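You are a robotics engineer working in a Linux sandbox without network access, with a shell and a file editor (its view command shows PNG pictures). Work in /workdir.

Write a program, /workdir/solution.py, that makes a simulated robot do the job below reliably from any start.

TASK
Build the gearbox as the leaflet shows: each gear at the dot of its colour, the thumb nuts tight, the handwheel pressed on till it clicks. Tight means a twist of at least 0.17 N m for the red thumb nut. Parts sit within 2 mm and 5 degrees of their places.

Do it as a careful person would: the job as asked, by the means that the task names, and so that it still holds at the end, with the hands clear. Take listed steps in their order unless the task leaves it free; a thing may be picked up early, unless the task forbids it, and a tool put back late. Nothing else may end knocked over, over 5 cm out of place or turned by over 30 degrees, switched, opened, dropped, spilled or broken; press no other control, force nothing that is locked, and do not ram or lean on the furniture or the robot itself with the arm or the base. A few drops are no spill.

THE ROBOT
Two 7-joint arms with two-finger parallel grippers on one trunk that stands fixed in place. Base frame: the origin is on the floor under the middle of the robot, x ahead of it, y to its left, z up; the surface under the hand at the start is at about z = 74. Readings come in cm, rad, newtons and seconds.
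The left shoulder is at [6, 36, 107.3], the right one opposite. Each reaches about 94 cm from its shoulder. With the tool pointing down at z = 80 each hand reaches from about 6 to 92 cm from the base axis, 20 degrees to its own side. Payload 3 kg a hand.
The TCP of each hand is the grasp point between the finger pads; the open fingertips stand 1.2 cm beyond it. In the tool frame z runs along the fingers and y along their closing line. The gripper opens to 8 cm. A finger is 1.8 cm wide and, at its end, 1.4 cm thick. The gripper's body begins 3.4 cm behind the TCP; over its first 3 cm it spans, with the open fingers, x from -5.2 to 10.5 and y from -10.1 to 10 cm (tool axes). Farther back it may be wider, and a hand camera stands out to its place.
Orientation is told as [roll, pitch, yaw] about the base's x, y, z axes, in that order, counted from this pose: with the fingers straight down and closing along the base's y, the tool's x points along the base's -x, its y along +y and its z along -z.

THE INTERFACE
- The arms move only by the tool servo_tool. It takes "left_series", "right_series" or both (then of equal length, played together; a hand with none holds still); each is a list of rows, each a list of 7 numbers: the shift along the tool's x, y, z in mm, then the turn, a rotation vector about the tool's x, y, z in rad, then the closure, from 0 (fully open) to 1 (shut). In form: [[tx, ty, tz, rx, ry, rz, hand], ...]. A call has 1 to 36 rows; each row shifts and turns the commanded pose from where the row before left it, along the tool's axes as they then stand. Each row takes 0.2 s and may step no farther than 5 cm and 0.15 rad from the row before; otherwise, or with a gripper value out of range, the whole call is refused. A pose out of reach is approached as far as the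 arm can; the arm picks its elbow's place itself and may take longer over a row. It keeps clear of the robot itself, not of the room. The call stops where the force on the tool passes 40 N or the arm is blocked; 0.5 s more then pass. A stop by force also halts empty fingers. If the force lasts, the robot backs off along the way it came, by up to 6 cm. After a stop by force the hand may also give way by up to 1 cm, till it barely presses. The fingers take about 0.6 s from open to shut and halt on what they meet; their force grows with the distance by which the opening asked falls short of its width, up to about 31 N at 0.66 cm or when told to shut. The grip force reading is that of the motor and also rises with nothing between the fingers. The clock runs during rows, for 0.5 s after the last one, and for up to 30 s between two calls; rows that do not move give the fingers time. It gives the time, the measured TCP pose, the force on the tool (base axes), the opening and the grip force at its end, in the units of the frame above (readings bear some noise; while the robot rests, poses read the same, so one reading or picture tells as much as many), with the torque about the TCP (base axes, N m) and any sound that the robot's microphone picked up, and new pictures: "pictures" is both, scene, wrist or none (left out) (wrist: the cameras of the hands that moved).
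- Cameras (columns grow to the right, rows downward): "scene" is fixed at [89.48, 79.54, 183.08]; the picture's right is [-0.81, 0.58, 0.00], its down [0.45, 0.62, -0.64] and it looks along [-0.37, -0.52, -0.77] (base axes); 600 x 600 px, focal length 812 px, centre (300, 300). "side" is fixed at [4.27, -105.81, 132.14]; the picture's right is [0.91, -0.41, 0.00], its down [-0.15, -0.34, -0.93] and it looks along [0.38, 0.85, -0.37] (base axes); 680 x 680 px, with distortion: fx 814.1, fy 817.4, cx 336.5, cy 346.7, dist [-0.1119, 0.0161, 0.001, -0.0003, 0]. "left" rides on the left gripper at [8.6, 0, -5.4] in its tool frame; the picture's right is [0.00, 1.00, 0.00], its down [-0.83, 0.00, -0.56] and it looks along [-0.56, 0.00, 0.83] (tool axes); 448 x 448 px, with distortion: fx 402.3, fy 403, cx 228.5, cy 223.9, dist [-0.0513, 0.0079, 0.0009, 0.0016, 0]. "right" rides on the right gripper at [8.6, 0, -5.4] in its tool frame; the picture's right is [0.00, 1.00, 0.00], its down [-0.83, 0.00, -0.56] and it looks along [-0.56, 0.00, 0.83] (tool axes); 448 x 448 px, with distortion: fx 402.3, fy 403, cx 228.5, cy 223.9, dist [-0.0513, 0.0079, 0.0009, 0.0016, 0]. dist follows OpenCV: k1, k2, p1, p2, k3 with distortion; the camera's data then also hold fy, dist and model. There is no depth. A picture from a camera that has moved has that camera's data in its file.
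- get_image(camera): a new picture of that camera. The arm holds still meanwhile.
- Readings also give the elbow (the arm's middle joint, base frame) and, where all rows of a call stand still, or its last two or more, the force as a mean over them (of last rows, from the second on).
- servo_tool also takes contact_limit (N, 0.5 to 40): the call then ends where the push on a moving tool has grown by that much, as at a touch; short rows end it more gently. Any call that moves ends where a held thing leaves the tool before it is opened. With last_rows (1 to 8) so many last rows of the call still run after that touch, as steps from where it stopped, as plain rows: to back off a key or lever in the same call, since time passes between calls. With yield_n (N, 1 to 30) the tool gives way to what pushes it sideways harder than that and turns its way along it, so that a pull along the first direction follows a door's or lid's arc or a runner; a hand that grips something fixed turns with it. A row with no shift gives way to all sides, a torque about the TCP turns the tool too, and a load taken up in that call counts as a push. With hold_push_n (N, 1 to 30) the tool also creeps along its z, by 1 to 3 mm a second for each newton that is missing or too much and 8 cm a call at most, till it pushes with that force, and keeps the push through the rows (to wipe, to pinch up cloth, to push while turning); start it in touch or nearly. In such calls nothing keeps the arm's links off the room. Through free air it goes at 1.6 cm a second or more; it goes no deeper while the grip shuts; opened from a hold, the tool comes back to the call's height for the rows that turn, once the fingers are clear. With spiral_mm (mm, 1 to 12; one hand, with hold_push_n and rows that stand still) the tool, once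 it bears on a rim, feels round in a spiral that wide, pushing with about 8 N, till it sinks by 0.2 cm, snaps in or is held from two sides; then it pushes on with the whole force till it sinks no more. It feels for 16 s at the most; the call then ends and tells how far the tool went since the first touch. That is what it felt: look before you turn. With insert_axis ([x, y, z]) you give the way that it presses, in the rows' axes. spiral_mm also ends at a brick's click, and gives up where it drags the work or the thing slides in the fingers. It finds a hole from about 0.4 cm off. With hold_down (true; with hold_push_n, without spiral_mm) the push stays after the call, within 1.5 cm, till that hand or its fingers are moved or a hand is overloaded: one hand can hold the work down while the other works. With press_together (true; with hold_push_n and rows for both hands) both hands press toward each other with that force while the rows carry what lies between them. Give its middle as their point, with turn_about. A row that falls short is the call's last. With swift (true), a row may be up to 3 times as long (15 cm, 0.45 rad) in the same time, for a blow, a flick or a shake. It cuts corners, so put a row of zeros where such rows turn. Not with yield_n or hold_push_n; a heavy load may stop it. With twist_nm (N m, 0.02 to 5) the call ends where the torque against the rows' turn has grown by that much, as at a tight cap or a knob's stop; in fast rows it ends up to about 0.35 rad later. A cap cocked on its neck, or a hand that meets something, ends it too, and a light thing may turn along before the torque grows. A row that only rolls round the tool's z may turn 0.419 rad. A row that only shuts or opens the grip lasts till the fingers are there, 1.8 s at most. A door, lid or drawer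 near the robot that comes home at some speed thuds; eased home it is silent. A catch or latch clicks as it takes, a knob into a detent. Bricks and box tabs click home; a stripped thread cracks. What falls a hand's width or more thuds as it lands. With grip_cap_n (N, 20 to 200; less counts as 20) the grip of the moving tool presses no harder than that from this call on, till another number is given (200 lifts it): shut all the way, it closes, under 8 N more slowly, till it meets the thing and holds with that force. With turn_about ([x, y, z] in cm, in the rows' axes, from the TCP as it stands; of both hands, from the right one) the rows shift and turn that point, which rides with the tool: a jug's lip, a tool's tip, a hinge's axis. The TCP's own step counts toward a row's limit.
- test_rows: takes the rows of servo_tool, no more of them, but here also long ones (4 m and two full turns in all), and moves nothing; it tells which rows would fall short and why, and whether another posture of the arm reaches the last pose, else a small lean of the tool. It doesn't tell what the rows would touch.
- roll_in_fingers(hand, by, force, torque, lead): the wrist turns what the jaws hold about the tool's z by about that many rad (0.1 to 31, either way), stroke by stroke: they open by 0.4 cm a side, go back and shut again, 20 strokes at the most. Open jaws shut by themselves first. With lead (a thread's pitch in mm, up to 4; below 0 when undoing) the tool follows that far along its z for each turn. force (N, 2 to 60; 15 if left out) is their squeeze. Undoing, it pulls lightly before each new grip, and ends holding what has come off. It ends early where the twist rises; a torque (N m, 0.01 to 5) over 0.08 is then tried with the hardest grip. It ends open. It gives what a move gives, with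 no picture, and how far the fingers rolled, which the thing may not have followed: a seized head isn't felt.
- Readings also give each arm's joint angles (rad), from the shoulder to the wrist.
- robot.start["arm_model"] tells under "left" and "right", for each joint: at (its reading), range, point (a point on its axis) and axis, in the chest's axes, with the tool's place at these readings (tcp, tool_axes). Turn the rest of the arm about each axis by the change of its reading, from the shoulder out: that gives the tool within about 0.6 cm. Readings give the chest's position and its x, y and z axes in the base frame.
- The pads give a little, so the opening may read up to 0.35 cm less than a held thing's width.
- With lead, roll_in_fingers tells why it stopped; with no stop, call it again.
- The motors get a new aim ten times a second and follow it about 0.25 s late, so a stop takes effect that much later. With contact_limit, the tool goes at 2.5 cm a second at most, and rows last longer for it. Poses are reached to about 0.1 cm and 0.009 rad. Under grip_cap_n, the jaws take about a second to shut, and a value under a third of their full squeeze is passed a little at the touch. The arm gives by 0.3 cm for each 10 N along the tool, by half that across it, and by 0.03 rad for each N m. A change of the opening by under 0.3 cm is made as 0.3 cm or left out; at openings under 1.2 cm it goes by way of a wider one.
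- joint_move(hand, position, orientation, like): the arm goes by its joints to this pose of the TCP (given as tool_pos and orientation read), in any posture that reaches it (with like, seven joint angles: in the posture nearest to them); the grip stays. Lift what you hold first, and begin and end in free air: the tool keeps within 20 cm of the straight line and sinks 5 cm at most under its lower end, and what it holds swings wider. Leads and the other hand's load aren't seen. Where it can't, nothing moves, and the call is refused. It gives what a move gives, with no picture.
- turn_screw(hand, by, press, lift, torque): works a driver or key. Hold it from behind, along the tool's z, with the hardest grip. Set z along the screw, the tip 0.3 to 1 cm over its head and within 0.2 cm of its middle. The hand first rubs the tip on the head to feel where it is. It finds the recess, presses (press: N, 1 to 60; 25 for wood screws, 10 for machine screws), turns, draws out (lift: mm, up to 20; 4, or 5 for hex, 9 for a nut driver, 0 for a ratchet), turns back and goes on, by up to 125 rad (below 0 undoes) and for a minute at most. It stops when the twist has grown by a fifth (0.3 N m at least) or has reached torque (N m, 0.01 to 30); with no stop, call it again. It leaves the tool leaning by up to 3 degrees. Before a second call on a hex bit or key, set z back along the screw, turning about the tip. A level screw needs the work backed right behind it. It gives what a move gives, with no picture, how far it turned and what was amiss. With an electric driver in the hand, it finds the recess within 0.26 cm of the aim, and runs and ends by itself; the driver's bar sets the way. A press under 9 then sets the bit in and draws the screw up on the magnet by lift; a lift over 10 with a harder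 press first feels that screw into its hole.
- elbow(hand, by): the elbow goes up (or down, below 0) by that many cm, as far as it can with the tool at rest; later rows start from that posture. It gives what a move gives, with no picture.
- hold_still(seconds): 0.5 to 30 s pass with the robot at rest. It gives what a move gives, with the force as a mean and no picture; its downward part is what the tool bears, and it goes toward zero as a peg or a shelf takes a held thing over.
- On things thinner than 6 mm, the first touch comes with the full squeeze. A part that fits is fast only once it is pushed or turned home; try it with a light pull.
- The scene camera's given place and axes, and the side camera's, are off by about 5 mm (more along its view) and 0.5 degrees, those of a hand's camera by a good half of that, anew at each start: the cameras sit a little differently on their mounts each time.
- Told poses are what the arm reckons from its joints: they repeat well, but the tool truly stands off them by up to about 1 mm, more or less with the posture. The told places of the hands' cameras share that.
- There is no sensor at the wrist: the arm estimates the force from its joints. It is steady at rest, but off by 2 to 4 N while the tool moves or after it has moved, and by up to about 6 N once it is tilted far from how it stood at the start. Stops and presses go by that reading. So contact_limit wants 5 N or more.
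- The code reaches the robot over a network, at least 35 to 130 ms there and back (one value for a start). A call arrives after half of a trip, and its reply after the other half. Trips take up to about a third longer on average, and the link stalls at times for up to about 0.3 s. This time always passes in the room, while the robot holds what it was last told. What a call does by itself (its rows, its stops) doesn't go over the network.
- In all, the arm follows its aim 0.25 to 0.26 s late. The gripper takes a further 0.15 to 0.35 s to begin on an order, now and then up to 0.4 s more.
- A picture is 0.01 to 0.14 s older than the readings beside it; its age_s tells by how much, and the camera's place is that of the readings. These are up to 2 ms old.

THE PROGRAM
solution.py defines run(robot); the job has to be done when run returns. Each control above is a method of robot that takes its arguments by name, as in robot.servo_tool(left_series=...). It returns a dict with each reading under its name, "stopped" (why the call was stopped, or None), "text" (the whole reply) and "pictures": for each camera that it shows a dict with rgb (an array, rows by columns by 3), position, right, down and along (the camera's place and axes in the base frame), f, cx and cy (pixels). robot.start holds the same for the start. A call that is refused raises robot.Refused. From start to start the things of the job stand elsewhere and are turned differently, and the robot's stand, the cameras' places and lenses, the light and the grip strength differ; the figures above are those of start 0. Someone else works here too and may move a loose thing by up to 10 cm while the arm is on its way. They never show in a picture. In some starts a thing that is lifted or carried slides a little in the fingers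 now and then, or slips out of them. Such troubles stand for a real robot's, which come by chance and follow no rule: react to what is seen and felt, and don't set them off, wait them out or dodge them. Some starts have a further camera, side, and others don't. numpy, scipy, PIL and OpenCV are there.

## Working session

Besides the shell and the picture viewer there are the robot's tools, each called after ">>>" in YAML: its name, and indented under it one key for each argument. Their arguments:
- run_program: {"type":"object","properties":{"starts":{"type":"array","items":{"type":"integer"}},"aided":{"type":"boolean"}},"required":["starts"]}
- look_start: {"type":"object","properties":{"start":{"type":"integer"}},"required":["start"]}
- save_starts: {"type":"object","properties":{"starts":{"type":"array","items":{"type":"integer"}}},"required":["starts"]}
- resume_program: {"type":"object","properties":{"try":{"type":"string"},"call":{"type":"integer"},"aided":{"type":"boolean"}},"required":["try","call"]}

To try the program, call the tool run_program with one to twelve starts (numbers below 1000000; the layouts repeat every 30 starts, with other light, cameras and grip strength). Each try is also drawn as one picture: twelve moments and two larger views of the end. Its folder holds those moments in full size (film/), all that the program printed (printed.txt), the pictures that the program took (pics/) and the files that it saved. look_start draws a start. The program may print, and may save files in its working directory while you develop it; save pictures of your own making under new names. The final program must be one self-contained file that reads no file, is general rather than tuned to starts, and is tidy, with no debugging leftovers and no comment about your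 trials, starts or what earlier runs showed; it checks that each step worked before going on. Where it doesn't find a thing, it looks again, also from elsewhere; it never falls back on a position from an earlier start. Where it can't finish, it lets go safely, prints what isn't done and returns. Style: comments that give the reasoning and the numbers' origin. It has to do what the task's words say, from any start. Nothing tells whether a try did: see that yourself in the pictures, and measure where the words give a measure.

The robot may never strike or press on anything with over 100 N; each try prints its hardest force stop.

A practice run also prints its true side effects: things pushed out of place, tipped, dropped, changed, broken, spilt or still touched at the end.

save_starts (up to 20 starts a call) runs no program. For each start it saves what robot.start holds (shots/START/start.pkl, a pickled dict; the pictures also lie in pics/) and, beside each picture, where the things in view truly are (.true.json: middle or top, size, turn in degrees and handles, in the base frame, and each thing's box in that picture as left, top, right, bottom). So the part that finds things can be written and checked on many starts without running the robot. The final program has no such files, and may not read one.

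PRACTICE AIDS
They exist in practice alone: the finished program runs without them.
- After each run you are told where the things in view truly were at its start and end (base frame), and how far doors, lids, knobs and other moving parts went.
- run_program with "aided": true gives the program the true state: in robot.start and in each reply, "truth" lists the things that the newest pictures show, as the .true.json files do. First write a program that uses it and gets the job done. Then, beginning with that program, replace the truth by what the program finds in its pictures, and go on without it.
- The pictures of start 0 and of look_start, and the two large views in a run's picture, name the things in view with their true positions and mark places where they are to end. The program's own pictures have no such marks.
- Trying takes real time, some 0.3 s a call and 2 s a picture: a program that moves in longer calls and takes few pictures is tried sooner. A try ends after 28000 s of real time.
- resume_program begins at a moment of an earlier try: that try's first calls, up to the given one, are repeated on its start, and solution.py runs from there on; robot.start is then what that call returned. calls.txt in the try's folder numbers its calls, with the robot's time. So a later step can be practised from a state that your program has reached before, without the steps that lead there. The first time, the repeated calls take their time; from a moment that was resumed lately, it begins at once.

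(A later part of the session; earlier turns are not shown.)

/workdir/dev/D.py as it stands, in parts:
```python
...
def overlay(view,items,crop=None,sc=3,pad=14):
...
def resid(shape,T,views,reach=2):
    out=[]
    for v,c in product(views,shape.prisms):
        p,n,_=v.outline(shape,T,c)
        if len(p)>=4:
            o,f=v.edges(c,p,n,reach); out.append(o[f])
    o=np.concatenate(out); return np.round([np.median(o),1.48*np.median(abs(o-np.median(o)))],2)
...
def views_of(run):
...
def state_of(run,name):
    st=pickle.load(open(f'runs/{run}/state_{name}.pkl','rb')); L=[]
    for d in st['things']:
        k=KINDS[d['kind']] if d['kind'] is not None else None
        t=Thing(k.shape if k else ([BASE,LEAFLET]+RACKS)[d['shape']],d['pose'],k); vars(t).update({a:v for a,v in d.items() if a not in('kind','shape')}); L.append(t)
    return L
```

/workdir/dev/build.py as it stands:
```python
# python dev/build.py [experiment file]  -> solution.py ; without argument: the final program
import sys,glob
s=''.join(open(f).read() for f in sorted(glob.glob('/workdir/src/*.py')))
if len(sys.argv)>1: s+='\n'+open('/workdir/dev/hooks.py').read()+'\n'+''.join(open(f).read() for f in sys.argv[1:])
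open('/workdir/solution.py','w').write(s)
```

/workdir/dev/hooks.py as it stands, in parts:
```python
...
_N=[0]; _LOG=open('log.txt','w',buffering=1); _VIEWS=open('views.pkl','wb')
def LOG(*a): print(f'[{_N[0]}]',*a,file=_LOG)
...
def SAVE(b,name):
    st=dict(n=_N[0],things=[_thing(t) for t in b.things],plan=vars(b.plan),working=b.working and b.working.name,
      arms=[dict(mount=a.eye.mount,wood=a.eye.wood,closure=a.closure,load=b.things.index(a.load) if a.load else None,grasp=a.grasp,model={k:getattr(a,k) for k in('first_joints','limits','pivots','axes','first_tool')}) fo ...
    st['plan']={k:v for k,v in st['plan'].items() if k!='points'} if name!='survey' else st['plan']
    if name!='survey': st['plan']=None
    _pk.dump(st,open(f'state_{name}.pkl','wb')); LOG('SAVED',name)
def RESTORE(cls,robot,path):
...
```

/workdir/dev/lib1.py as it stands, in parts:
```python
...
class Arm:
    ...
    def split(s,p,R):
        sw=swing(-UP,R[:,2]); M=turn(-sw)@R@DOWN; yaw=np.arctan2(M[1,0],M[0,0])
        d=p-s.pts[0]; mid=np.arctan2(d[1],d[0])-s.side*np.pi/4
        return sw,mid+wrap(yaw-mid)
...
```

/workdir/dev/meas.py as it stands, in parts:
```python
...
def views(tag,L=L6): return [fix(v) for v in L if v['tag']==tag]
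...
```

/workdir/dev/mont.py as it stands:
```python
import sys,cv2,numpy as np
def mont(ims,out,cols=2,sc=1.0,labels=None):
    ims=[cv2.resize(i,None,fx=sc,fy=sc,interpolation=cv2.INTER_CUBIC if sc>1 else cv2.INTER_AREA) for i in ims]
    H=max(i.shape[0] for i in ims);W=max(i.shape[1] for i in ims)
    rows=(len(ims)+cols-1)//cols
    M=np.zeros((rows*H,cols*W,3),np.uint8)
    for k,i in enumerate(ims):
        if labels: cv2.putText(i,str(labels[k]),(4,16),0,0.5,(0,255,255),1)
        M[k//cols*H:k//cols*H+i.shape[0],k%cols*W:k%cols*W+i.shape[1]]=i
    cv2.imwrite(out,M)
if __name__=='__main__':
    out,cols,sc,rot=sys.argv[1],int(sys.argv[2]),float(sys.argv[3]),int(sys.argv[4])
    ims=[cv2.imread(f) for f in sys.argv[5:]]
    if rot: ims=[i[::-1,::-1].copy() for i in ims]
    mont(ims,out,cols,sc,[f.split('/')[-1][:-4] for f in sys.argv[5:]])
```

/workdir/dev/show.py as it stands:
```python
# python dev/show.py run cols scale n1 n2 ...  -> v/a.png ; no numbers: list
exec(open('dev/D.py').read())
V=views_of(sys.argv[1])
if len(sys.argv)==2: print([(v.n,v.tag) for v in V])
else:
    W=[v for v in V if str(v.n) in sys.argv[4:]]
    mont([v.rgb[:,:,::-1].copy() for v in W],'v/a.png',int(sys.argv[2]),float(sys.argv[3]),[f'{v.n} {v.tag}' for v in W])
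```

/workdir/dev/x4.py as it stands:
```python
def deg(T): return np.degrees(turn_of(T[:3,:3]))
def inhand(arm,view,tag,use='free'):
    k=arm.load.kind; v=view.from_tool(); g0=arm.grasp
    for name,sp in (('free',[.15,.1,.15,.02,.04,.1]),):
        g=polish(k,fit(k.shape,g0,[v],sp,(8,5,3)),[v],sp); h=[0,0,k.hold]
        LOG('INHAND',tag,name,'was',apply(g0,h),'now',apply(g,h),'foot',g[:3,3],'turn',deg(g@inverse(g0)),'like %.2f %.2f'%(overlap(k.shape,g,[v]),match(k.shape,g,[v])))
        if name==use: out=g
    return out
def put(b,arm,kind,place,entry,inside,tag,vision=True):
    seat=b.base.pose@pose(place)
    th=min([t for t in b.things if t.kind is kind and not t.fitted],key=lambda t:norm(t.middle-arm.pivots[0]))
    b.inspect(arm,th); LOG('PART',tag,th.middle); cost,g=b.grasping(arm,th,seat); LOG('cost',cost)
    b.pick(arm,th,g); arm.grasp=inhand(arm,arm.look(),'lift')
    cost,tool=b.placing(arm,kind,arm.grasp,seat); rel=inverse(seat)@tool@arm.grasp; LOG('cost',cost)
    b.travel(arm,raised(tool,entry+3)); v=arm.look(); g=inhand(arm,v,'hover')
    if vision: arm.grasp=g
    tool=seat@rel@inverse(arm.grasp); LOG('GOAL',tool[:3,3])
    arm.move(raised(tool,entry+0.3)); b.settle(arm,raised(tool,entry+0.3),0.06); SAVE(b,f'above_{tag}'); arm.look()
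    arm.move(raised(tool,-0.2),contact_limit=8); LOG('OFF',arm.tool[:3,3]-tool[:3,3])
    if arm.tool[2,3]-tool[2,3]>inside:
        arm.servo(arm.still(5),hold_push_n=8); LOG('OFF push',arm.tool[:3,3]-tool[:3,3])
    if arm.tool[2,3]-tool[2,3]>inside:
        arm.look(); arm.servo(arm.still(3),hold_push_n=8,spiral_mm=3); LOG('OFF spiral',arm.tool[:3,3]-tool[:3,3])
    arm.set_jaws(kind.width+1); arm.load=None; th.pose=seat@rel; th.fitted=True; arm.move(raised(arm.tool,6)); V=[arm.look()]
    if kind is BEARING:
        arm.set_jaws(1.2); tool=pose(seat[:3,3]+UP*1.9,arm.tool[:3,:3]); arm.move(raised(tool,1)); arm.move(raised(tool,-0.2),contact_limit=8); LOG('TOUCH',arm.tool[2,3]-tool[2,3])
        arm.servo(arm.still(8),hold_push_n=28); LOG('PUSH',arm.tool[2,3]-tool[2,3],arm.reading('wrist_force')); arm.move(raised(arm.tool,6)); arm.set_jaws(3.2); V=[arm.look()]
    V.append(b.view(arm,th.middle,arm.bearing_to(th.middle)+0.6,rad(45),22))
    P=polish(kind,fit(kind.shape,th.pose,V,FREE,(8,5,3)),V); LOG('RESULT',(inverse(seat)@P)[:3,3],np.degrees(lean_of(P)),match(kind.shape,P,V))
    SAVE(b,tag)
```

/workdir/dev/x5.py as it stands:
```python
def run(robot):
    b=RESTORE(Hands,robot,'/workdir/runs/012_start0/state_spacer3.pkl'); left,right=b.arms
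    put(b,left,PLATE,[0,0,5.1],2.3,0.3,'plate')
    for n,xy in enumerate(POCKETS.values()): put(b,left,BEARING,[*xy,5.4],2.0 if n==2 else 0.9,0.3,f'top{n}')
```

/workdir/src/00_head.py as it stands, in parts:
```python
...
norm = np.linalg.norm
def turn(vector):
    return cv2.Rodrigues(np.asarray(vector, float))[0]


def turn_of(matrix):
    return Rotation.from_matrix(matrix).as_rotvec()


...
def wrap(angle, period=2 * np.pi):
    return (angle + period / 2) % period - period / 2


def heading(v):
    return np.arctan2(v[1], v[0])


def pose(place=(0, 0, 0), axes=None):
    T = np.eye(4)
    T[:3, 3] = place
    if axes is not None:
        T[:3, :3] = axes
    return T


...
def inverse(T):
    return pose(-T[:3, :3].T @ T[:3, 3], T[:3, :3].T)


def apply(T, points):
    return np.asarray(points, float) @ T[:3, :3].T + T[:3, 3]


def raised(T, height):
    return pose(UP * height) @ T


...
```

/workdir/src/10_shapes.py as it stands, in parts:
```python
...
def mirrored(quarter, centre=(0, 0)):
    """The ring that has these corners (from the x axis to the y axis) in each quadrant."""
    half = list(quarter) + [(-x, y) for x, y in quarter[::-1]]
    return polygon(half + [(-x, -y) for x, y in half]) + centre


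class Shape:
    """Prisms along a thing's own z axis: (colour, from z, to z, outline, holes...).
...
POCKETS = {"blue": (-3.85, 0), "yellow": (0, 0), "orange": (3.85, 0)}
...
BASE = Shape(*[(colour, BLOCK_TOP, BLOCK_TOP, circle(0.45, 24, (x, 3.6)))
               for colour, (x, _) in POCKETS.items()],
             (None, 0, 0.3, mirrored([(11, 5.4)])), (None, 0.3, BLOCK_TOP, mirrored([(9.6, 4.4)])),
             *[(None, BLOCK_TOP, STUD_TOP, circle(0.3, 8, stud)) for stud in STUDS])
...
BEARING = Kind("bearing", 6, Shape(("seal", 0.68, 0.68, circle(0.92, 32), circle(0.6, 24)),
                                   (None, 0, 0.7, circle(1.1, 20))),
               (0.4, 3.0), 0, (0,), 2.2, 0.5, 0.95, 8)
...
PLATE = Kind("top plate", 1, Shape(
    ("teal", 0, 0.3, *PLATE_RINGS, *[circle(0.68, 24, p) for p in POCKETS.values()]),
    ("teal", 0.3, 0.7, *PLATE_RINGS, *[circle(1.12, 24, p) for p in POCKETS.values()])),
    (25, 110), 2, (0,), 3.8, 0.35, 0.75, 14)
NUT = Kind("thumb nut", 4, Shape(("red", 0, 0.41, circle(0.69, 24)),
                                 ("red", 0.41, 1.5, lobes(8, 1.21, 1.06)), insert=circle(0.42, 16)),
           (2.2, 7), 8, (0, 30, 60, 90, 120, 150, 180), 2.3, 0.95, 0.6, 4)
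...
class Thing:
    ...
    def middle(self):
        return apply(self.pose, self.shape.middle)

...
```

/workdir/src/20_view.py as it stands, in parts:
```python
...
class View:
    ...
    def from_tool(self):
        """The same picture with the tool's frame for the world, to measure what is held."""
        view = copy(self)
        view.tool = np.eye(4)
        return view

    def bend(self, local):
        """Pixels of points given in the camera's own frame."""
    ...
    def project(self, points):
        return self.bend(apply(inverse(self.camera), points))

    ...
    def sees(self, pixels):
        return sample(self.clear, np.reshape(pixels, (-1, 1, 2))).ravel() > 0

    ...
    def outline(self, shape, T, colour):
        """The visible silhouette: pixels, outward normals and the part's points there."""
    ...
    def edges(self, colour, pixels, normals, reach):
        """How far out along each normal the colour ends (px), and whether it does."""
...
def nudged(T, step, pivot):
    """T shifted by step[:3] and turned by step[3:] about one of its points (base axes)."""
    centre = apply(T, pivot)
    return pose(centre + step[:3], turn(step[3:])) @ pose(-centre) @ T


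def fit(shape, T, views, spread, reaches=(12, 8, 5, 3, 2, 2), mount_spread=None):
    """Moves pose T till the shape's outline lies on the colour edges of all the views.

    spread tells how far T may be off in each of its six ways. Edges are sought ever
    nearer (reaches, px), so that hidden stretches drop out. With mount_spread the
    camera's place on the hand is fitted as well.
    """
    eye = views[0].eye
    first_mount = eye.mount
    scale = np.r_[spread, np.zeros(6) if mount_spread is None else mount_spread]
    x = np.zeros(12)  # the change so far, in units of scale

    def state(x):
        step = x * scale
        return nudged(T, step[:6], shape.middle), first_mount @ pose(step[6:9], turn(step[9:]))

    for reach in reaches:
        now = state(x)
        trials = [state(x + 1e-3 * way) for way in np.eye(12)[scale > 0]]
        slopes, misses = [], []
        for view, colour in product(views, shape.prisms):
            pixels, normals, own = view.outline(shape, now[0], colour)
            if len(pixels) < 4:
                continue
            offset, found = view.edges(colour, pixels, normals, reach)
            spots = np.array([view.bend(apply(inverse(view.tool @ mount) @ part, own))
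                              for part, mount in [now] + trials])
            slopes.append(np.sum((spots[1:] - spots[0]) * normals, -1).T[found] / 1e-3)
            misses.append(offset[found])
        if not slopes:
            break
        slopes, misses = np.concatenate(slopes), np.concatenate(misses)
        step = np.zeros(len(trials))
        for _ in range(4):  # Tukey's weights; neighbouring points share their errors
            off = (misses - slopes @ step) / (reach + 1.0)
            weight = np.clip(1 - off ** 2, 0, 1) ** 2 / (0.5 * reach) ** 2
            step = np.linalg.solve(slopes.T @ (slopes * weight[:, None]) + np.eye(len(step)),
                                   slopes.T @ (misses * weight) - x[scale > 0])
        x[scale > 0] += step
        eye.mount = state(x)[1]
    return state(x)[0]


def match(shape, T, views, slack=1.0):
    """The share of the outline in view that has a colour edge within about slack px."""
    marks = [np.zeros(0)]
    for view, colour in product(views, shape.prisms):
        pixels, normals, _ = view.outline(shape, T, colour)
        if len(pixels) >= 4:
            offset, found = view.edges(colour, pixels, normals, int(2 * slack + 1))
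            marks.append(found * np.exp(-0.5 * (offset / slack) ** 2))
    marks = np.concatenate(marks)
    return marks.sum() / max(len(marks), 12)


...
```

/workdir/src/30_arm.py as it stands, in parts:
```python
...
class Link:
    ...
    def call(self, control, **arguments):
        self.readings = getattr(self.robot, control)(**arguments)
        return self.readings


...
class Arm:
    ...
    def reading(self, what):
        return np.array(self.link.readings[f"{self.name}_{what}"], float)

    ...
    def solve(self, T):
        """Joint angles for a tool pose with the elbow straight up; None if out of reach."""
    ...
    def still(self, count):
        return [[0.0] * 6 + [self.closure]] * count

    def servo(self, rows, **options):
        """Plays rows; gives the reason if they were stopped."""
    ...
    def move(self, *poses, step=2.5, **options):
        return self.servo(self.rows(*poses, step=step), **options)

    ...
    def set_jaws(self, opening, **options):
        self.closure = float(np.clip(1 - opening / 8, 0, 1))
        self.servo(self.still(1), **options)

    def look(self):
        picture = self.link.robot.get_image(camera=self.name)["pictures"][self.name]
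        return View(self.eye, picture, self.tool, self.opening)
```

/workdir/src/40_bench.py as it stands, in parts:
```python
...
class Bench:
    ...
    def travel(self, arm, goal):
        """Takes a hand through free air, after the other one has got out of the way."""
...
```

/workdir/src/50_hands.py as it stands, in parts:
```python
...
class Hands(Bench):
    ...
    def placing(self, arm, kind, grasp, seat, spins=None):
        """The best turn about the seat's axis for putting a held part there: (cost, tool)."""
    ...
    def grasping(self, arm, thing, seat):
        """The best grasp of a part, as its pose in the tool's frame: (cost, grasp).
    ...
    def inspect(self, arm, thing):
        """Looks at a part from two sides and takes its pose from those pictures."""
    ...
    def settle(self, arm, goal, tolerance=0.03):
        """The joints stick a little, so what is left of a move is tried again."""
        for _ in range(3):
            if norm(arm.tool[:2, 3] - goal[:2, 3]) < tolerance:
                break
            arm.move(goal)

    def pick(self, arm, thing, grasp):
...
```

```bash
cd /workdir && python - <<'EOF'
p='dev/x4.py'; s=open(p).read()
s=s.replace('''    th=min([t for t in b.things if t.kind is kind and not t.fitted],key=lambda t:norm(t.middle-arm.pivots[0]))
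''','''    _,arm,th=min([(b.grasping(a,t,seat)[0],a,t) for t in b.things if t.kind is kind and not t.fitted for a in b.arms],key=lambda o:o[0]); LOG(arm.name)
''')
open(p,'w').write(s)
open('dev/x5.py','w').write('''def run(robot):
    b=RESTORE(Hands,robot,'/workdir/runs/013_start0/state_plate.pkl'); left,right=b.arms
    for n,xy in enumerate(POCKETS.values()): put(b,left,BEARING,[*xy,5.4],2.0 if n==2 else 0.9,0.3,f'top{n}')
    arm=right; kind=NUT; seat=b.base.pose@pose([7.8,-2.7,5.8])
    th=min([t for t in b.things if t.kind is kind],key=lambda t:abs(t.middle[0]-49.5))
    b.inspect(arm,th); LOG('PART',th.middle); cost,g=b.grasping(arm,th,seat); LOG('cost',cost)
    b.pick(arm,th,g); arm.grasp=inhand(arm,arm.look(),'lift')
    cost,tool=b.placing(arm,kind,arm.grasp,seat); rel=inverse(seat)@tool@arm.grasp; LOG('cost',cost)
    b.travel(arm,raised(tool,4)); arm.grasp=inhand(arm,arm.look(),'hover')
    tool=seat@rel@inverse(arm.grasp); LOG('GOAL',tool[:3,3])
    arm.move(raised(tool,1.1)); b.settle(arm,raised(tool,1.1),0.06); SAVE(b,'above_nut'); arm.look()
    arm.move(raised(tool,-0.2),contact_limit=8); LOG('OFF',arm.tool[:3,3]-tool[:3,3]); inhand(arm,arm.look(),'touch'); SAVE(b,'on_nut')
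    for k in range(5):
        r=b.link.call('roll_in_fingers',hand=arm.name,by=[3.0,6.3,15,31,31][k],lead=1.0,torque=0.25); LOG('OFF',arm.tool[:3,3]-tool[:3,3]); LOG(r['stopped'], [l for l in r['text'].split('\\n') if not l.startswith(('left_','right_','chest','time_s'))]); arm.look()
        if r['stopped']: break
''')
EOF
python dev/build.py dev/x4.py dev/x5.py
```

```text
(no output)
```

>>> resume_program:
  try: "013_start0"
  call: 425

```text
start 0: the program ran to its end; ended at 926 s after 126 calls; force stops 0; side effects: none; picture: runs/014_start0/film.png
truly, at the start (base frame, cm): gearbox base middle [62.8, 5.8, 77.3], turned 90.0 degrees; orange pinion middle [46.1, 47.1, 76.9], turned -65.0 degrees; yellow double gear middle [60.8, 43.7, 76.4], turned 93.0 degrees; blue output gear middle [64.6, 28.2, 76.4], turned 32.0 degrees; ball bearing middle [40.4, 35.5, 76.4], turned -86.0 degrees; ball bearing middle [40.8, 30.1, 76.4], turned -86.0 degrees; ball bearing middle [41.2, 24.7, 76.4], turned -86.0 degrees; ball bearing middle [35.0, 35.1, 76.4], turned -86.0 degrees; ball bearing middle [35.4, 29.7, 76.4], turned -86.0 degrees; ball bearing middle [35.8, 24.3, 76.4], turned -86.0 degrees; white spacer middle [46.8, -28.2, 75.6], turned 173.0 degrees; white spacer middle [34.0, -12.9, 75.6], turned 138.0 degrees; white spacer middle [37.9, -17.5, 75.6], turned 160.0 degrees; white spacer middle [57.8, -26.1, 77.0], turned -140.0 degrees; teal top plate middle [44.5, 12.9, 75.3], turned -169.0 degrees; red thumb nut middle [66.9, -8.8, 74.7], turned 89.0 degrees
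truly, at the end (base frame, cm): gearbox base middle [62.7, 5.8, 77.3], turned 90.0 degrees; orange pinion middle [62.8, 1.9, 78.5], turned -89.0 degrees; yellow double gear middle [62.8, 5.7, 77.9], turned 49.0 degrees; blue output gear middle [62.8, 9.6, 77.9], turned 12.0 degrees; ball bearing middle [62.8, 1.9, 79.7], turned -110.0 degrees; ball bearing middle [62.8, 1.9, 75.8], turned -134.0 degrees; ball bearing middle [62.8, 9.6, 79.8], turned -111.0 degrees; ball bearing middle [62.8, 5.7, 80.1], turned -118.0 degrees; ball bearing middle [62.8, 5.7, 75.8], turned -85.0 degrees; white spacer middle [60.1, -2.0, 77.5], turned -168.0 degrees; white spacer middle [60.0, 13.6, 77.5], turned 165.0 degrees; white spacer middle [65.4, 13.6, 77.5], turned 136.0 degrees; white spacer middle [65.5, -2.0, 77.5], turned 160.0 degrees; teal top plate middle [62.8, 5.8, 79.4], turned 90.0 degrees; red thumb nut middle [66.9, -8.8, 74.7], turned 89.0 degrees; red thumb nut middle [59.3, -13.7, 76.1], turned 98.0 degrees
```

```bash
cd /workdir && grep -vE "^\[[0-9]+\]  " runs/014_start0/log.txt | cut -c1-400; grep -E "spiral_mm|roll_" runs/014_start0/log.txt | cut -c1-230; tail -5 runs/014_start0/printed.txt
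```

```text
[425] right
[430] PART top0 [34.956 35.053 76.344]
[430] cost 4.496715171983981
[438] INHAND lift free was [0.04  0.019 1.015] now [-0.076  0.002  1.074] foot [-0.087 -0.     1.573] turn [ 0.384 -1.329  1.129] like 0.82 0.92
[438] cost 2.7252841287192937
[440] INHAND hover free was [-0.076  0.002  1.074] now [-0.149  0.002  1.138] foot [-0.162 -0.     1.638] turn [-0.023 -0.301 -1.678] like 0.94 0.96
[440] GOAL [62.639  9.574 80.968]
[441] SAVED above_top0
[443] OFF [0.101 0.006 0.702]
[444] OFF push [ 0.091 -0.014  0.612]
[446] OFF spiral [0.101 0.026 0.062]
[452] TOUCH 0.4036562578388043
[453] PUSH 0.07365625783880603 [-6.3 -4.7 28.9]
[458] RESULT [-0.042  0.094 -0.033] 0.7290902768647844 0.9175968659168284
[458] SAVED top0
[458] right
[462] PART top1 [35.398 29.725 76.343]
[462] cost 4.482455335773433
[470] INHAND lift free was [-0.01  -0.038  0.865] now [-0.136  0.005  0.985] foot [-0.148  0.007  1.485] turn [-0.187 -1.392 -0.647] like 0.81 0.92
[470] cost 3.2583615384457563
[472] INHAND hover free was [-0.136  0.005  0.985] now [-0.181  0.001  1.032] foot [-0.192  0.002  1.532] turn [ 0.132  0.136 -0.121] like 0.91 0.94
[472] GOAL [62.633  5.698 80.862]
[473] SAVED above_top1
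[475] OFF [ 0.067 -0.008  0.748]
[476] OFF push [ 0.057 -0.018  0.748]
[478] OFF spiral [ 0.267 -0.018  0.768]
[484] TOUCH 0.6536562578388043
[485] PUSH 0.5036562578388128 [-4.3 -3.8 28. ]
[490] RESULT [0.037 0.089 0.394] 2.8593994640632303 0.9265605285509899
[490] SAVED top1
[490] right
[494] PART top2 [40.367 35.54  76.294]
[494] cost 4.470084455242429
[502] INHAND lift free was [ 0.008 -0.019  0.863] now [-0.08  -0.001  0.917] foot [-0.091 -0.002  1.417] turn [ 0.101 -1.312 -0.133] like 0.78 0.93
[502] cost 3.6251612213228976
[504] INHAND hover free was [-0.08  -0.001  0.917] now [-0.105 -0.005  0.951] foot [-0.115 -0.007  1.451] turn [ 0.161  0.194 -0.189] like 0.92 0.95
[504] GOAL [62.701  1.906 80.779]
[506] SAVED above_top2
[508] OFF [ 0.089 -0.016  1.801]
[509] OFF push [0.119 0.064 1.521]
[511] OFF spiral [0.299 0.074 1.121]
[517] TOUCH 0.10365625783880716
[518] PUSH 0.08365625783881114 [-4.5 -5.3 27.9]
[523] RESULT [-0.123  0.145 -0.085] 6.8654948786213925 0.6795681543350216
[523] SAVED top2
[527] PART [ 49.505 -31.985  74.681]
[527] cost 2.877073328693677
[535] INHAND lift free was [ 0.103 -0.023  0.605] now [0.042 0.002 0.619] foot [ 0.037 -0.001  1.569] turn [ 0.292 -0.012  0.33 ] like 0.97 0.93
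[535] cost 0.2702437940111264
[537] INHAND hover free was [0.042 0.002 0.619] now [0.091 0.003 0.592] foot [0.09  0.003 1.542] turn [-0.162  0.248 -0.509] like 0.97 0.90
[537] GOAL [60.132 -1.918 81.268]
[540] SAVED above_nut
[542] OFF [-0.012 -0.022  0.612]
[543] INHAND touch free was [0.091 0.003 0.592] now [0.112 0.005 0.57 ] foot [0.117 0.001 1.52 ] turn [0.249 0.384 1.029] like 0.93 0.82
[543] SAVED on_nut
[544] OFF [-0.032 -0.052  0.582]
[544] None ['fingers rolled: 3.002', 'strokes: 3']
[546] OFF [-0.022 -0.062  0.522]
[546] None ['fingers rolled: 6.301', 'strokes: 4']
[548] OFF [-0.112 -0.102  0.262]
[548] None ['fingers rolled: 14.992', 'strokes: 7']
[550] OFF [-0.072 -0.092  0.072]
[550] the twist at the wrist rose to the torque asked for ['fingers rolled: 13.509', 'strokes: 8', 'stopped: the twist at the wrist rose to the torque asked for']
[446]     servo r 3 {'hold_push_n': 8, 'spiral_mm': 3} t 605.2 p [62.74, 9.6, 81.03] [0.004, 0.019, 0.985] F [1.1, 0.2, 7.7] T [0.18, 0.08, -0.35] w 2.04 31.2 the right tool went since the first touch: [-0.01, 0.02, -0.54]
[478]     servo r 3 {'hold_push_n': 8, 'spiral_mm': 3} t 660.4 p [62.9, 5.68, 81.63] [0.002, 0.019, 0.937] F [-1.6, 0.9, 10.2] T [-0.07, 0.09, -0.16] w 2.04 30.8 the right tool went since the first touch: [0.21, 0.04, 0.01]
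[511]     servo r 3 {'hold_push_n': 8, 'spiral_mm': 3} t 713.1 p [63.0, 1.98, 81.9] [0.007, 0.021, 0.958] F [-1.0, -1.2, 8.5] T [0.24, 0.3, -0.31] w 2.07 30.9 the right tool went since the first touch: [0.19, 0.03, -0.41]
[544]     roll_ r 0 {'by': 3.0, 'lead': 1.0, 'torque': 0.25} t 764.8 p [60.1, -1.97, 81.85] [-0.005, -0.005, 0.071] F [-0.3, 0.4, 1.6] T [0.08, 0.12, -0.14] w 3.57 0.0 fingers rolled: 3.002 | strokes: 3
[546]     roll_ r 0 {'by': 6.3, 'lead': 1.0, 'torque': 0.25} t 794.0 p [60.11, -1.98, 81.79] [-0.007, 0.004, 0.054] F [0.7, -0.8, 0.6] T [0.1, 0.12, -0.18] w 3.77 0.1 fingers rolled: 6.301 | strokes: 4
[548]     roll_ r 0 {'by': 15, 'lead': 1.0, 'torque': 0.25} t 855.8 p [60.02, -2.02, 81.53] [-0.016, 0.002, 0.743] F [0.8, 0.5, 1.5] T [-0.01, 0.19, -0.1] w 3.71 0.1 fingers rolled: 14.992 | strokes: 7
[550]     roll_ r 0 {'by': 31, 'lead': 1.0, 'torque': 0.25} t 925.6 p [60.06, -2.01, 81.34] [-0.016, 0.004, 0.743] F [0.6, -2.5, 0.5] T [0.28, 0.29, -0.22] w 3.6 0.1 fingers rolled: 13.509 | strokes: 8 | stopped: the twist at the 
```

```bash
cd /workdir && ls runs/014_start0/film runs/014_start0; grep -E "^\[54[0-3]\]" runs/014_start0/log.txt | grep servo | cut -c1-140; tail -12 runs/014_start0/calls.txt | cut -c1-200; python dev/show.py 014_start0 3 1 440 445 477 490 543 551
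```

```text
runs/014_start0:
calls.txt
film
film.png
log.txt
pics
printed.txt
solution.py
state_above_nut.pkl
state_above_top0.pkl
state_above_top1.pkl
state_above_top2.pkl
state_on_nut.pkl
state_survey.pkl
state_top0.pkl
state_top1.pkl
state_top2.pkl
views.pkl

runs/014_start0/film:
00_518s.png
01_545s.png
02_575s.png
03_607s.png
04_639s.png
05_677s.png
06_677s.png
07_713s.png
08_765s.png
09_856s.png
10_926s.png
11_926s.png
[540]     servo r 1  t 747.7 p [60.12, -1.95, 82.42] [0.002, -0.005, 0.974] F [2.1, 0.2, 0.7] T [0.14, 0.4, -0.14] w 2.23 31.4 
[542]     servo r 1 {'contact_limit': 8} t 748.9 p [60.12, -1.94, 81.88] [-0.003, 0.002, 0.979] F [0.7, 0.5, 3.8] T [0.08, 0.08, -0.22] w 2.
540 747.7 s servo_tool
541 747.7 s get_image
542 748.9 s servo_tool
543 748.9 s get_image
544 764.8 s roll_in_fingers
545 764.9 s get_image
546 794.0 s roll_in_fingers
547 794.0 s get_image
548 855.8 s roll_in_fingers
549 855.9 s get_image
550 925.6 s roll_in_fingers
551 925.6 s get_image
```

View /workdir/v/a.png

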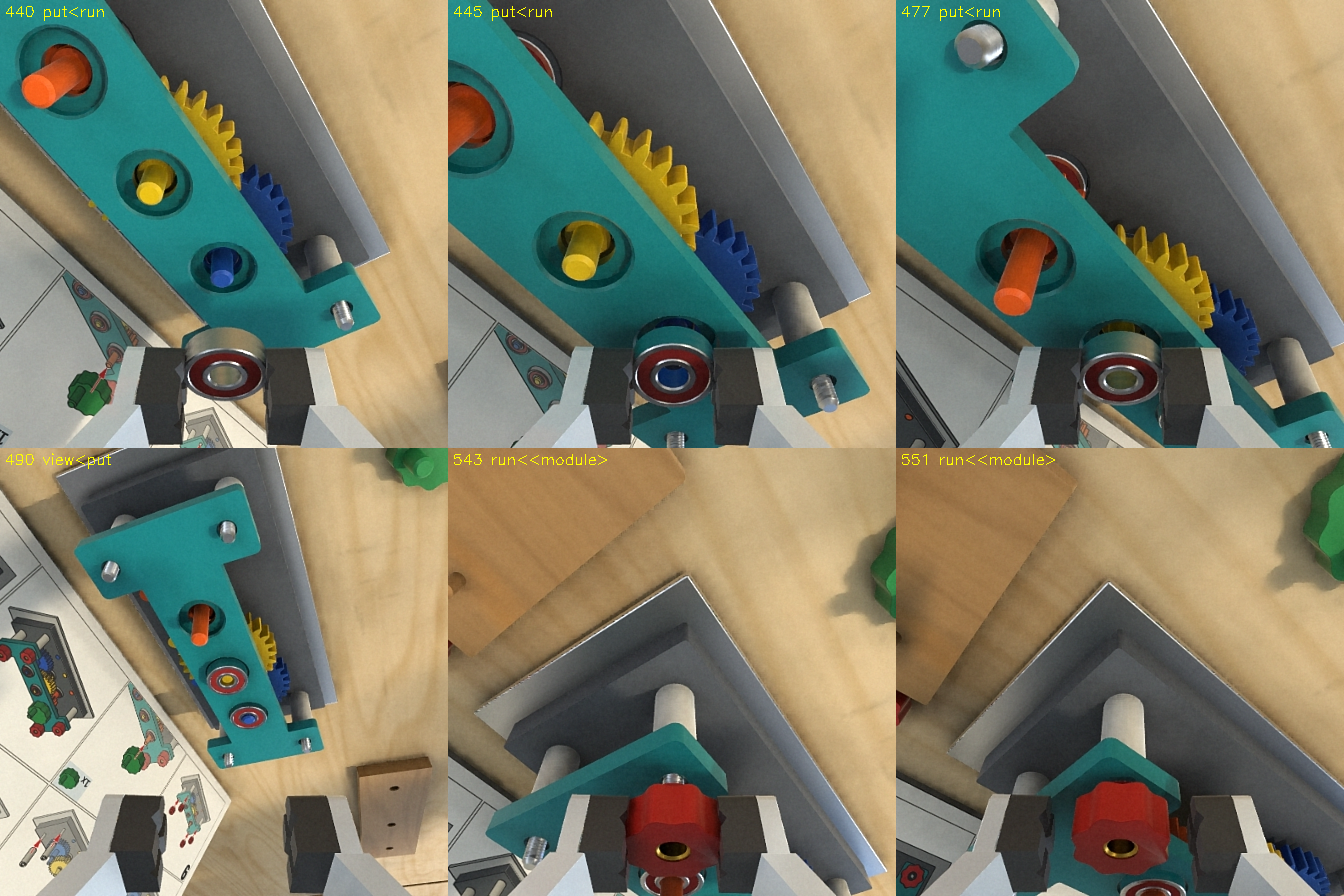

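```bash
cd /workdir
cat > dev/x6.py <<'EOF'
def run(robot):
    b=RESTORE(Hands,robot,'/workdir/runs/014_start0/state_on_nut.pkl'); left,arm=b.arms; _N[0]=551
    pl=[t for t in b.things if t.kind is PLATE][0]
    def plate():
        v=arm.look(); P=fit(PLATE.shape,pl.pose,[v],[.3,.3,0,0,0,.1],(12,8,5,3,2)); return (inverse(pl.pose)@P)[:2,3],deg(inverse(pl.pose)@P)[2].round(2)
    arm.set_jaws(0); LOG('w',arm.opening,plate())
    y0=heading(arm.tool[:,0])
    for k in range(22):
        arm.servo([[0,0,0,0,0,0.04,1.0]]+arm.still(3)); LOG('TURN',k,round(wrap(heading(arm.tool[:,0])-y0),3),arm.reading('ft_torque'),arm.reading('wrist_force'),arm.opening,plate() if k%4==3 else '',[l for l in b.link.readings['text'].split('\n') if 'sound' in l or 'crack' in l])
    arm.set_jaws(3.6); LOG('OPEN',arm.reading('ft_torque'),plate())
EOF
python dev/build.py dev/x4.py dev/x6.py
```

```text
(no output)
```

>>> resume_program:
  try: "014_start0"
  call: 551

```text
start 0: the program ran to its end; ended at 938 s after 31 calls; force stops 0; side effects: none; picture: runs/015_start0/film.png
truly, at the start (base frame, cm): gearbox base middle [62.8, 5.8, 77.3], turned 90.0 degrees; orange pinion middle [46.1, 47.1, 76.9], turned -65.0 degrees; yellow double gear middle [60.8, 43.7, 76.4], turned 93.0 degrees; blue output gear middle [64.6, 28.2, 76.4], turned 32.0 degrees; ball bearing middle [40.4, 35.5, 76.4], turned -86.0 degrees; ball bearing middle [40.8, 30.1, 76.4], turned -86.0 degrees; ball bearing middle [41.2, 24.7, 76.4], turned -86.0 degrees; ball bearing middle [35.0, 35.1, 76.4], turned -86.0 degrees; ball bearing middle [35.4, 29.7, 76.4], turned -86.0 degrees; ball bearing middle [35.8, 24.3, 76.4], turned -86.0 degrees; white spacer middle [46.8, -28.2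, 75.6], turned 173.0 degrees; white spacer middle [34.0, -12.9, 75.6], turned 138.0 degrees; white spacer middle [37.9, -17.5, 75.6], turned 160.0 degrees; white spacer middle [57.8, -26.1, 77.0], turned -140.0 degrees; teal top plate middle [44.5, 12.9, 75.3], turned -169.0 degrees; red thumb nut middle [66.9, -8.8, 74.7], turned 89.0 degrees
truly, at the end (base frame, cm): gearbox base middle [62.6, 5.8, 77.3], turned 90.0 degrees; orange pinion middle [62.6, 1.9, 78.5], turned -102.0 degrees; yellow double gear middle [62.6, 5.8, 77.9], turned 52.0 degrees; blue output gear middle [62.6, 9.6, 77.9], turned 10.0 degrees; ball bearing middle [62.6, 1.9, 80.1], turned -119.0 degrees; ball bearing middle [62.6, 1.9, 75.8], turned -134.0 degrees; ball bearing middle [62.6, 9.6, 80.1], turned -112.0 degrees; ball bearing middle [62.6, 5.8, 80.1], turned -122.0 degrees; ball bearing middle [62.6, 5.7, 75.8], turned -85.0 degrees; white spacer middle [59.9, -2.0, 77.5], turned -171.0 degrees; white spacer middle [59.9, 13.6, 77.5], turned 165.0 degrees; white spacer middle [65.3, 13.5, 77.5], turned 135.0 degrees; white spacer middle [65.3, -2.1, 77.5], turned 157.0 degrees; teal top plate middle [62.6, 5.7, 79.4], turned 90.0 degrees; red thumb nut middle [66.9, -8.8, 74.7], turned 89.0 degrees; red thumb nut middle [59.3, -13.7, 76.1], turned 98.0 degrees
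```

```bash
cd /workdir && grep -vE "^\[[0-9]+\]  " runs/015_start0/log.txt | cut -c1-200
```

```text
[553] w 2.23 (array([ 0.093, -0.23 ]), np.float64(-0.28))
[554] TURN 0 -0.032 [0.   0.23 0.25] [0.8 1.5 2.1] 2.23  []
[555] TURN 1 -0.071 [0.27 0.26 0.23] [ 0.6 -0.7  0. ] 2.23  []
[556] TURN 2 -0.117 [0.32 0.27 0.21] [ 0.6 -0.9  0.9] 2.23  []
[558] TURN 3 -0.153 [0.3  0.37 0.2 ] [ 0.7 -0.7  0.4] 2.24 (array([ 0.088, -0.231]), np.float64(-0.27)) []
[559] TURN 4 -0.199 [0.4  0.27 0.16] [ 0.2 -2.2 -0.9] 2.27  []
[560] TURN 5 -0.235 [0.11 0.25 0.05] [ 1.1 -2.  -0.8] 2.3  []
[561] TURN 6 -0.277 [ 0.24  0.19 -0.07] [ 0.5 -1.3  1.6] 2.31  []
[563] TURN 7 -0.318 [ 0.06 -0.07 -0.15] [-1.6 -1.2 -0.8] 2.32 (array([ 0.094, -0.189]), np.float64(-0.48)) []
[564] TURN 8 -0.357 [0.05 0.14 0.  ] [1.  0.1 0.2] 2.34  []
[565] TURN 9 -0.403 [0.23 0.27 0.18] [ 1.  -0.1  1.2] 2.35  []
[566] TURN 10 -0.44 [ 0.14  0.18 -0.03] [0.2 0.1 1. ] 2.35  []
[568] TURN 11 -0.483 [0.11 0.15 0.11] [ 0.7 -1.   2.3] 2.35 (array([ 0.082, -0.218]), np.float64(-0.35)) []
[569] TURN 12 -0.523 [ 0.27  0.2  -0.11] [ 1.  -0.3  0.9] 2.35  []
[570] TURN 13 -0.562 [-0.03  0.13 -0.34] [ 1.2 -0.1  1.1] 2.34  []
[571] TURN 14 -0.602 [ 0.    0.16 -0.06] [ 0.5 -0.2  1.6] 2.32  []
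[573] TURN 15 -0.647 [ 0.28 -0.03 -0.19] [ 0.7 -0.5  1.4] 2.31 (array([ 0.064, -0.235]), np.float64(-0.14)) []
[574] TURN 16 -0.686 [0.38 0.18 0.01] [ 0.  -2.1  0.7] 2.3  []
[575] TURN 17 -0.729 [ 0.06  0.26 -0.17] [ 1.1 -0.4  1. ] 2.27  []
[576] TURN 18 -0.767 [ 0.2   0.31 -0.13] [1.6 0.3 0.7] 2.24  []
[578] TURN 19 -0.804 [ 0.    0.22 -0.36] [1.2 0.1 1.6] 2.21 (array([ 0.056, -0.183]), np.float64(-0.26)) []
[579] TURN 20 -0.841 [0.18 0.22 0.02] [-0.6 -1.1  1.9] 2.2  []
[580] TURN 21 -0.874 [0.19 0.25 0.23] [ 0.1 -0.3  1. ] 2.2  []
[582] OPEN [-0.1   0.33 -0.02] (array([ 0.056, -0.181]), np.float64(-0.28))
```

```bash
cd /workdir
python - <<'EOF'
p='src/20_view.py'; s=open(p).read()
old=s[s.index('    spread tells how far'):s.index('def match(')]
new='''    spread tells how far T may be off in each of its six ways. Edges are sought ever
    nearer (reaches, px), so that hidden stretches drop out. The shape may be 1.5 % off
    in size and blur may swell it by 0.4 px; else either would be taken for nearness.
    With mount_spread the camera's place on the hand is fitted as well.
    """
    eye = views[0].eye
    first_mount = eye.mount
    scale = np.r_[spread, np.zeros(6) if mount_spread is None else mount_spread]
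    x = np.zeros(12)  # the change so far, in units of scale

    def state(x):
        step = x * scale
        return nudged(T, step[:6], shape.middle), first_mount @ pose(step[6:9], turn(step[9:]))

    for reach in reaches:
        now = state(x)
        trials = [state(x + 1e-3 * way) for way in np.eye(12)[scale > 0]]
        trials.append((now[0] @ pose(-15e-6 * shape.middle, np.eye(3) * (1 + 15e-6)), now[1]))
        slopes, misses = [], []
        for view, colour in product(views, shape.prisms):
            pixels, normals, own = view.outline(shape, now[0], colour)
            if len(pixels) < 4:
                continue
            offset, found = view.edges(colour, pixels, normals, reach)
            spots = np.array([view.bend(apply(inverse(view.tool @ mount) @ part, own))
                              for part, mount in [now] + trials])
            slopes.append(np.sum((spots[1:] - spots[0]) * normals, -1).T[found] / 1e-3)
            misses.append(offset[found])
        if not slopes:
            break
        slopes, misses = np.concatenate(slopes), np.concatenate(misses)
        slopes = np.c_[slopes, np.full(len(slopes), 0.4)]
        step = np.zeros(slopes.shape[1])
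        for _ in range(4):  # Tukey's weights; neighbouring points share their errors
            off = (misses - slopes @ step) / (reach + 1.0)
            weight = np.clip(1 - off ** 2, 0, 1) ** 2 / (0.5 * reach) ** 2
            step = np.linalg.solve(slopes.T @ (slopes * weight[:, None]) + np.eye(len(step)),
                                   slopes.T @ (misses * weight) - np.r_[x[scale > 0], 0, 0])
        x[scale > 0] += step[:-2]
        eye.mount = state(x)[1]
    return state(x)[0]


'''
s=s.replace(old,new); open(p,'w').write(s)
EOF
cat > dev/t.py <<'EOF'
exec(open('dev/D.py').read())
V=views_of('014_start0')
src=open('src/20_view.py').read(); f=src[src.index('def fit('):src.index('def match(')].replace('    return state(x)[0]','    print("      size,bias",(step[-2:]*[1.5,.4]).round(2));return state(x)[0]').replace('def fit(','def fit2('); exec(f)
for v in V:
    if v.n in (438,470,502,535):
        k=BEARING if v.load=='bearing' else NUT; g0=v.grasp; h=[0,0,k.hold]
        for w in [u for u in V if u.n in (v.n,v.n+2)]:
            g=fit2(k.shape,g0,[w.from_tool()],[.05,.1,.15,.01,.02,.1],(8,5,3,2,2)); print(w.n,apply(g0,h),apply(g,h),np.degrees(turn_of((g@inverse(g0))[:3,:3])))
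print(open(glob.glob('shots/0/pics/*left.true.json')[0]).read()[:400])
EOF
python dev/t.py
```

```text
      size,bias [-0.76  0.17]
438 [0.04  0.019 1.015] [0.032 0.004 0.996] [ 0.097 -0.902 -0.575]
      size,bias [-1.09 -0.08]
440 [0.04  0.019 1.015] [0.03  0.004 1.011] [ 0.162 -1.369  0.675]
      size,bias [-0.72  0.13]
470 [-0.01  -0.038  0.865] [-0.014  0.006  0.901] [-0.077 -0.744  0.393]
      size,bias [-1.3  -0.09]
472 [-0.01  -0.038  0.865] [-0.019  0.002  0.917] [-0.004 -1.225 -0.316]
      size,bias [-0.68  0.13]
502 [ 0.008 -0.019  0.863] [0.002 0.002 0.857] [ 0.183 -1.02   0.384]
      size,bias [-0.7  -0.07]
504 [ 0.008 -0.019  0.863] [ 0.003 -0.005  0.876] [ 0.21  -0.998  0.411]
      size,bias [-1.05  0.29]
535 [ 0.103 -0.023  0.605] [0.088 0.002 0.584] [ 0.034 -0.094 -0.046]
      size,bias [-0.8   0.44]
537 [ 0.103 -0.023  0.605] [0.091 0.004 0.59 ] [ 0.004  0.157 -0.461]
{"time_s": 0.0, "things": [{"name": "gearbox base", "centre": [62.8, 5.8, 77.3], "size": [22.0, 10.8, 6.6], "yaw": 90.0, "tilt": 0, "foot_top_z": [74.0, 80.6], "box": [-5, 195, 34, 290]}, {"name": "orange pinion", "centre": [46.1, 47.1, 76.9], "size": [2.8, 2.8, 5.8], "yaw": -65.0, "tilt": 0, "foot_top_z": [74.0, 79.8], "box": [358, 43, 404, 89]}, {"name": "yellow double gear", "centre": [60.8, 43
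```

```bash
cd /workdir && cat > dev/t.py <<'EOF'
exec(open('dev/D.py').read())
B=state_of('009_start0','survey')[0].pose
V=[v for v in views_of('009_start0')+views_of('011_start0') if v.hand=='left' and v.n>50 and v.sees(v.project(B[:3,3])).all() and v.n>73]
print(len(V))
blk=("grey",0.3,1.9,mirrored([(9.6,4.4)]))
for name,S in (('0-.3',Shape(("grey",0,0.3,mirrored([(11,5.4)])),blk)),('.3',Shape(("grey",0.3,0.3,mirrored([(11,5.4)])),blk))):
    R=[]
    for v in V:
        T=fit(S,B,[v],[.3,.3,0,0,0,.02],(8,5,3,2,2)); d=inverse(B)@T
        R.append([v.n,*d[:2,3],np.degrees(heading(d[:,0])),match(S,T,[v]),*resid(S,B,[v],3)])
    print(name); print(np.round(R,2)[::2])
mont([overlay(v,[(S,B)],crop=(0,0,448,448),sc=1) for v in V[1::4][:6]],'v/a.png',3)
EOF
python dev/t.py
```

```text
33
0-.3
[[ 89.    -0.09  -0.04  -0.18   0.17   0.99   1.69]
 [ 98.     0.13  -0.02  -0.09   0.3    0.96   1.23]
 [116.     0.03  -0.02  -0.02   0.68  -0.38   0.32]
 [123.     0.03   0.04  -0.01   0.78  -0.18   1.02]
 [141.    -0.18  -0.01  -0.07   0.2    1.86   0.3 ]
 [149.    -0.18  -0.01  -0.15   0.29   1.67   0.42]
 [208.     0.8    0.05  -0.22   0.65  -0.15   0.47]
 [226.    -0.01   0.06   0.01   0.69   0.     1.65]
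 [233.    -0.03   0.04  -0.04   0.87   0.47   0.9 ]
 [251.     0.05   0.08   0.06   0.46   1.15   2.24]
 [256.     0.06  -0.01   0.01   0.6   -0.42   0.32]
 [260.     0.05   0.01  -0.15   0.42  -1.05   0.68]
 [265.    -0.06   0.32   0.05   0.31   1.55   0.85]
 [283.    -0.01  -0.02   0.04   0.67  -0.23   0.52]
 [291.     0.    -0.02  -0.02   0.63  -0.17   0.4 ]
 [295.     0.    -0.02  -0.06   0.6   -0.23   0.4 ]
 [300.     0.05   0.19   0.01   0.58   0.31   1.45]]
.3
[[ 89.     0.13  -0.04  -0.14   0.18   1.01   1.65]
 [ 98.     0.08  -0.02  -0.11   0.36   0.97   1.24]
 [116.     0.02  -0.02  -0.     0.71  -0.28   0.29]
 [123.     0.02   0.03   0.     0.83  -0.17   0.98]
 [141.    -0.18  -0.01  -0.07   0.18   1.9    0.31]
 [149.    -0.18  -0.01  -0.15   0.27   1.69   0.48]
 [208.     0.42   0.04  -0.3    0.61  -1.68   1.73]
 [226.    -0.01   0.05   0.01   0.71  -0.     1.68]
 [233.    -0.03   0.03  -0.04   0.83   0.56   0.9 ]
 [251.     0.05   0.07   0.07   0.43   0.8    1.8 ]
 [256.     0.04  -0.03   0.01   0.68  -0.14   0.28]
 [260.     0.02  -0.01  -0.15   0.55  -0.57   0.42]
 [265.    -0.07   0.16   0.02   0.48   0.18   3.47]
 [283.    -0.01  -0.02   0.04   0.69  -0.23   0.56]
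 [291.     0.01  -0.02  -0.03   0.62  -0.17   0.46]
 [295.     0.    -0.02  -0.07   0.58  -0.16   0.38]
 [300.     0.07   0.08   0.02   0.72  -0.65   1.59]]
```

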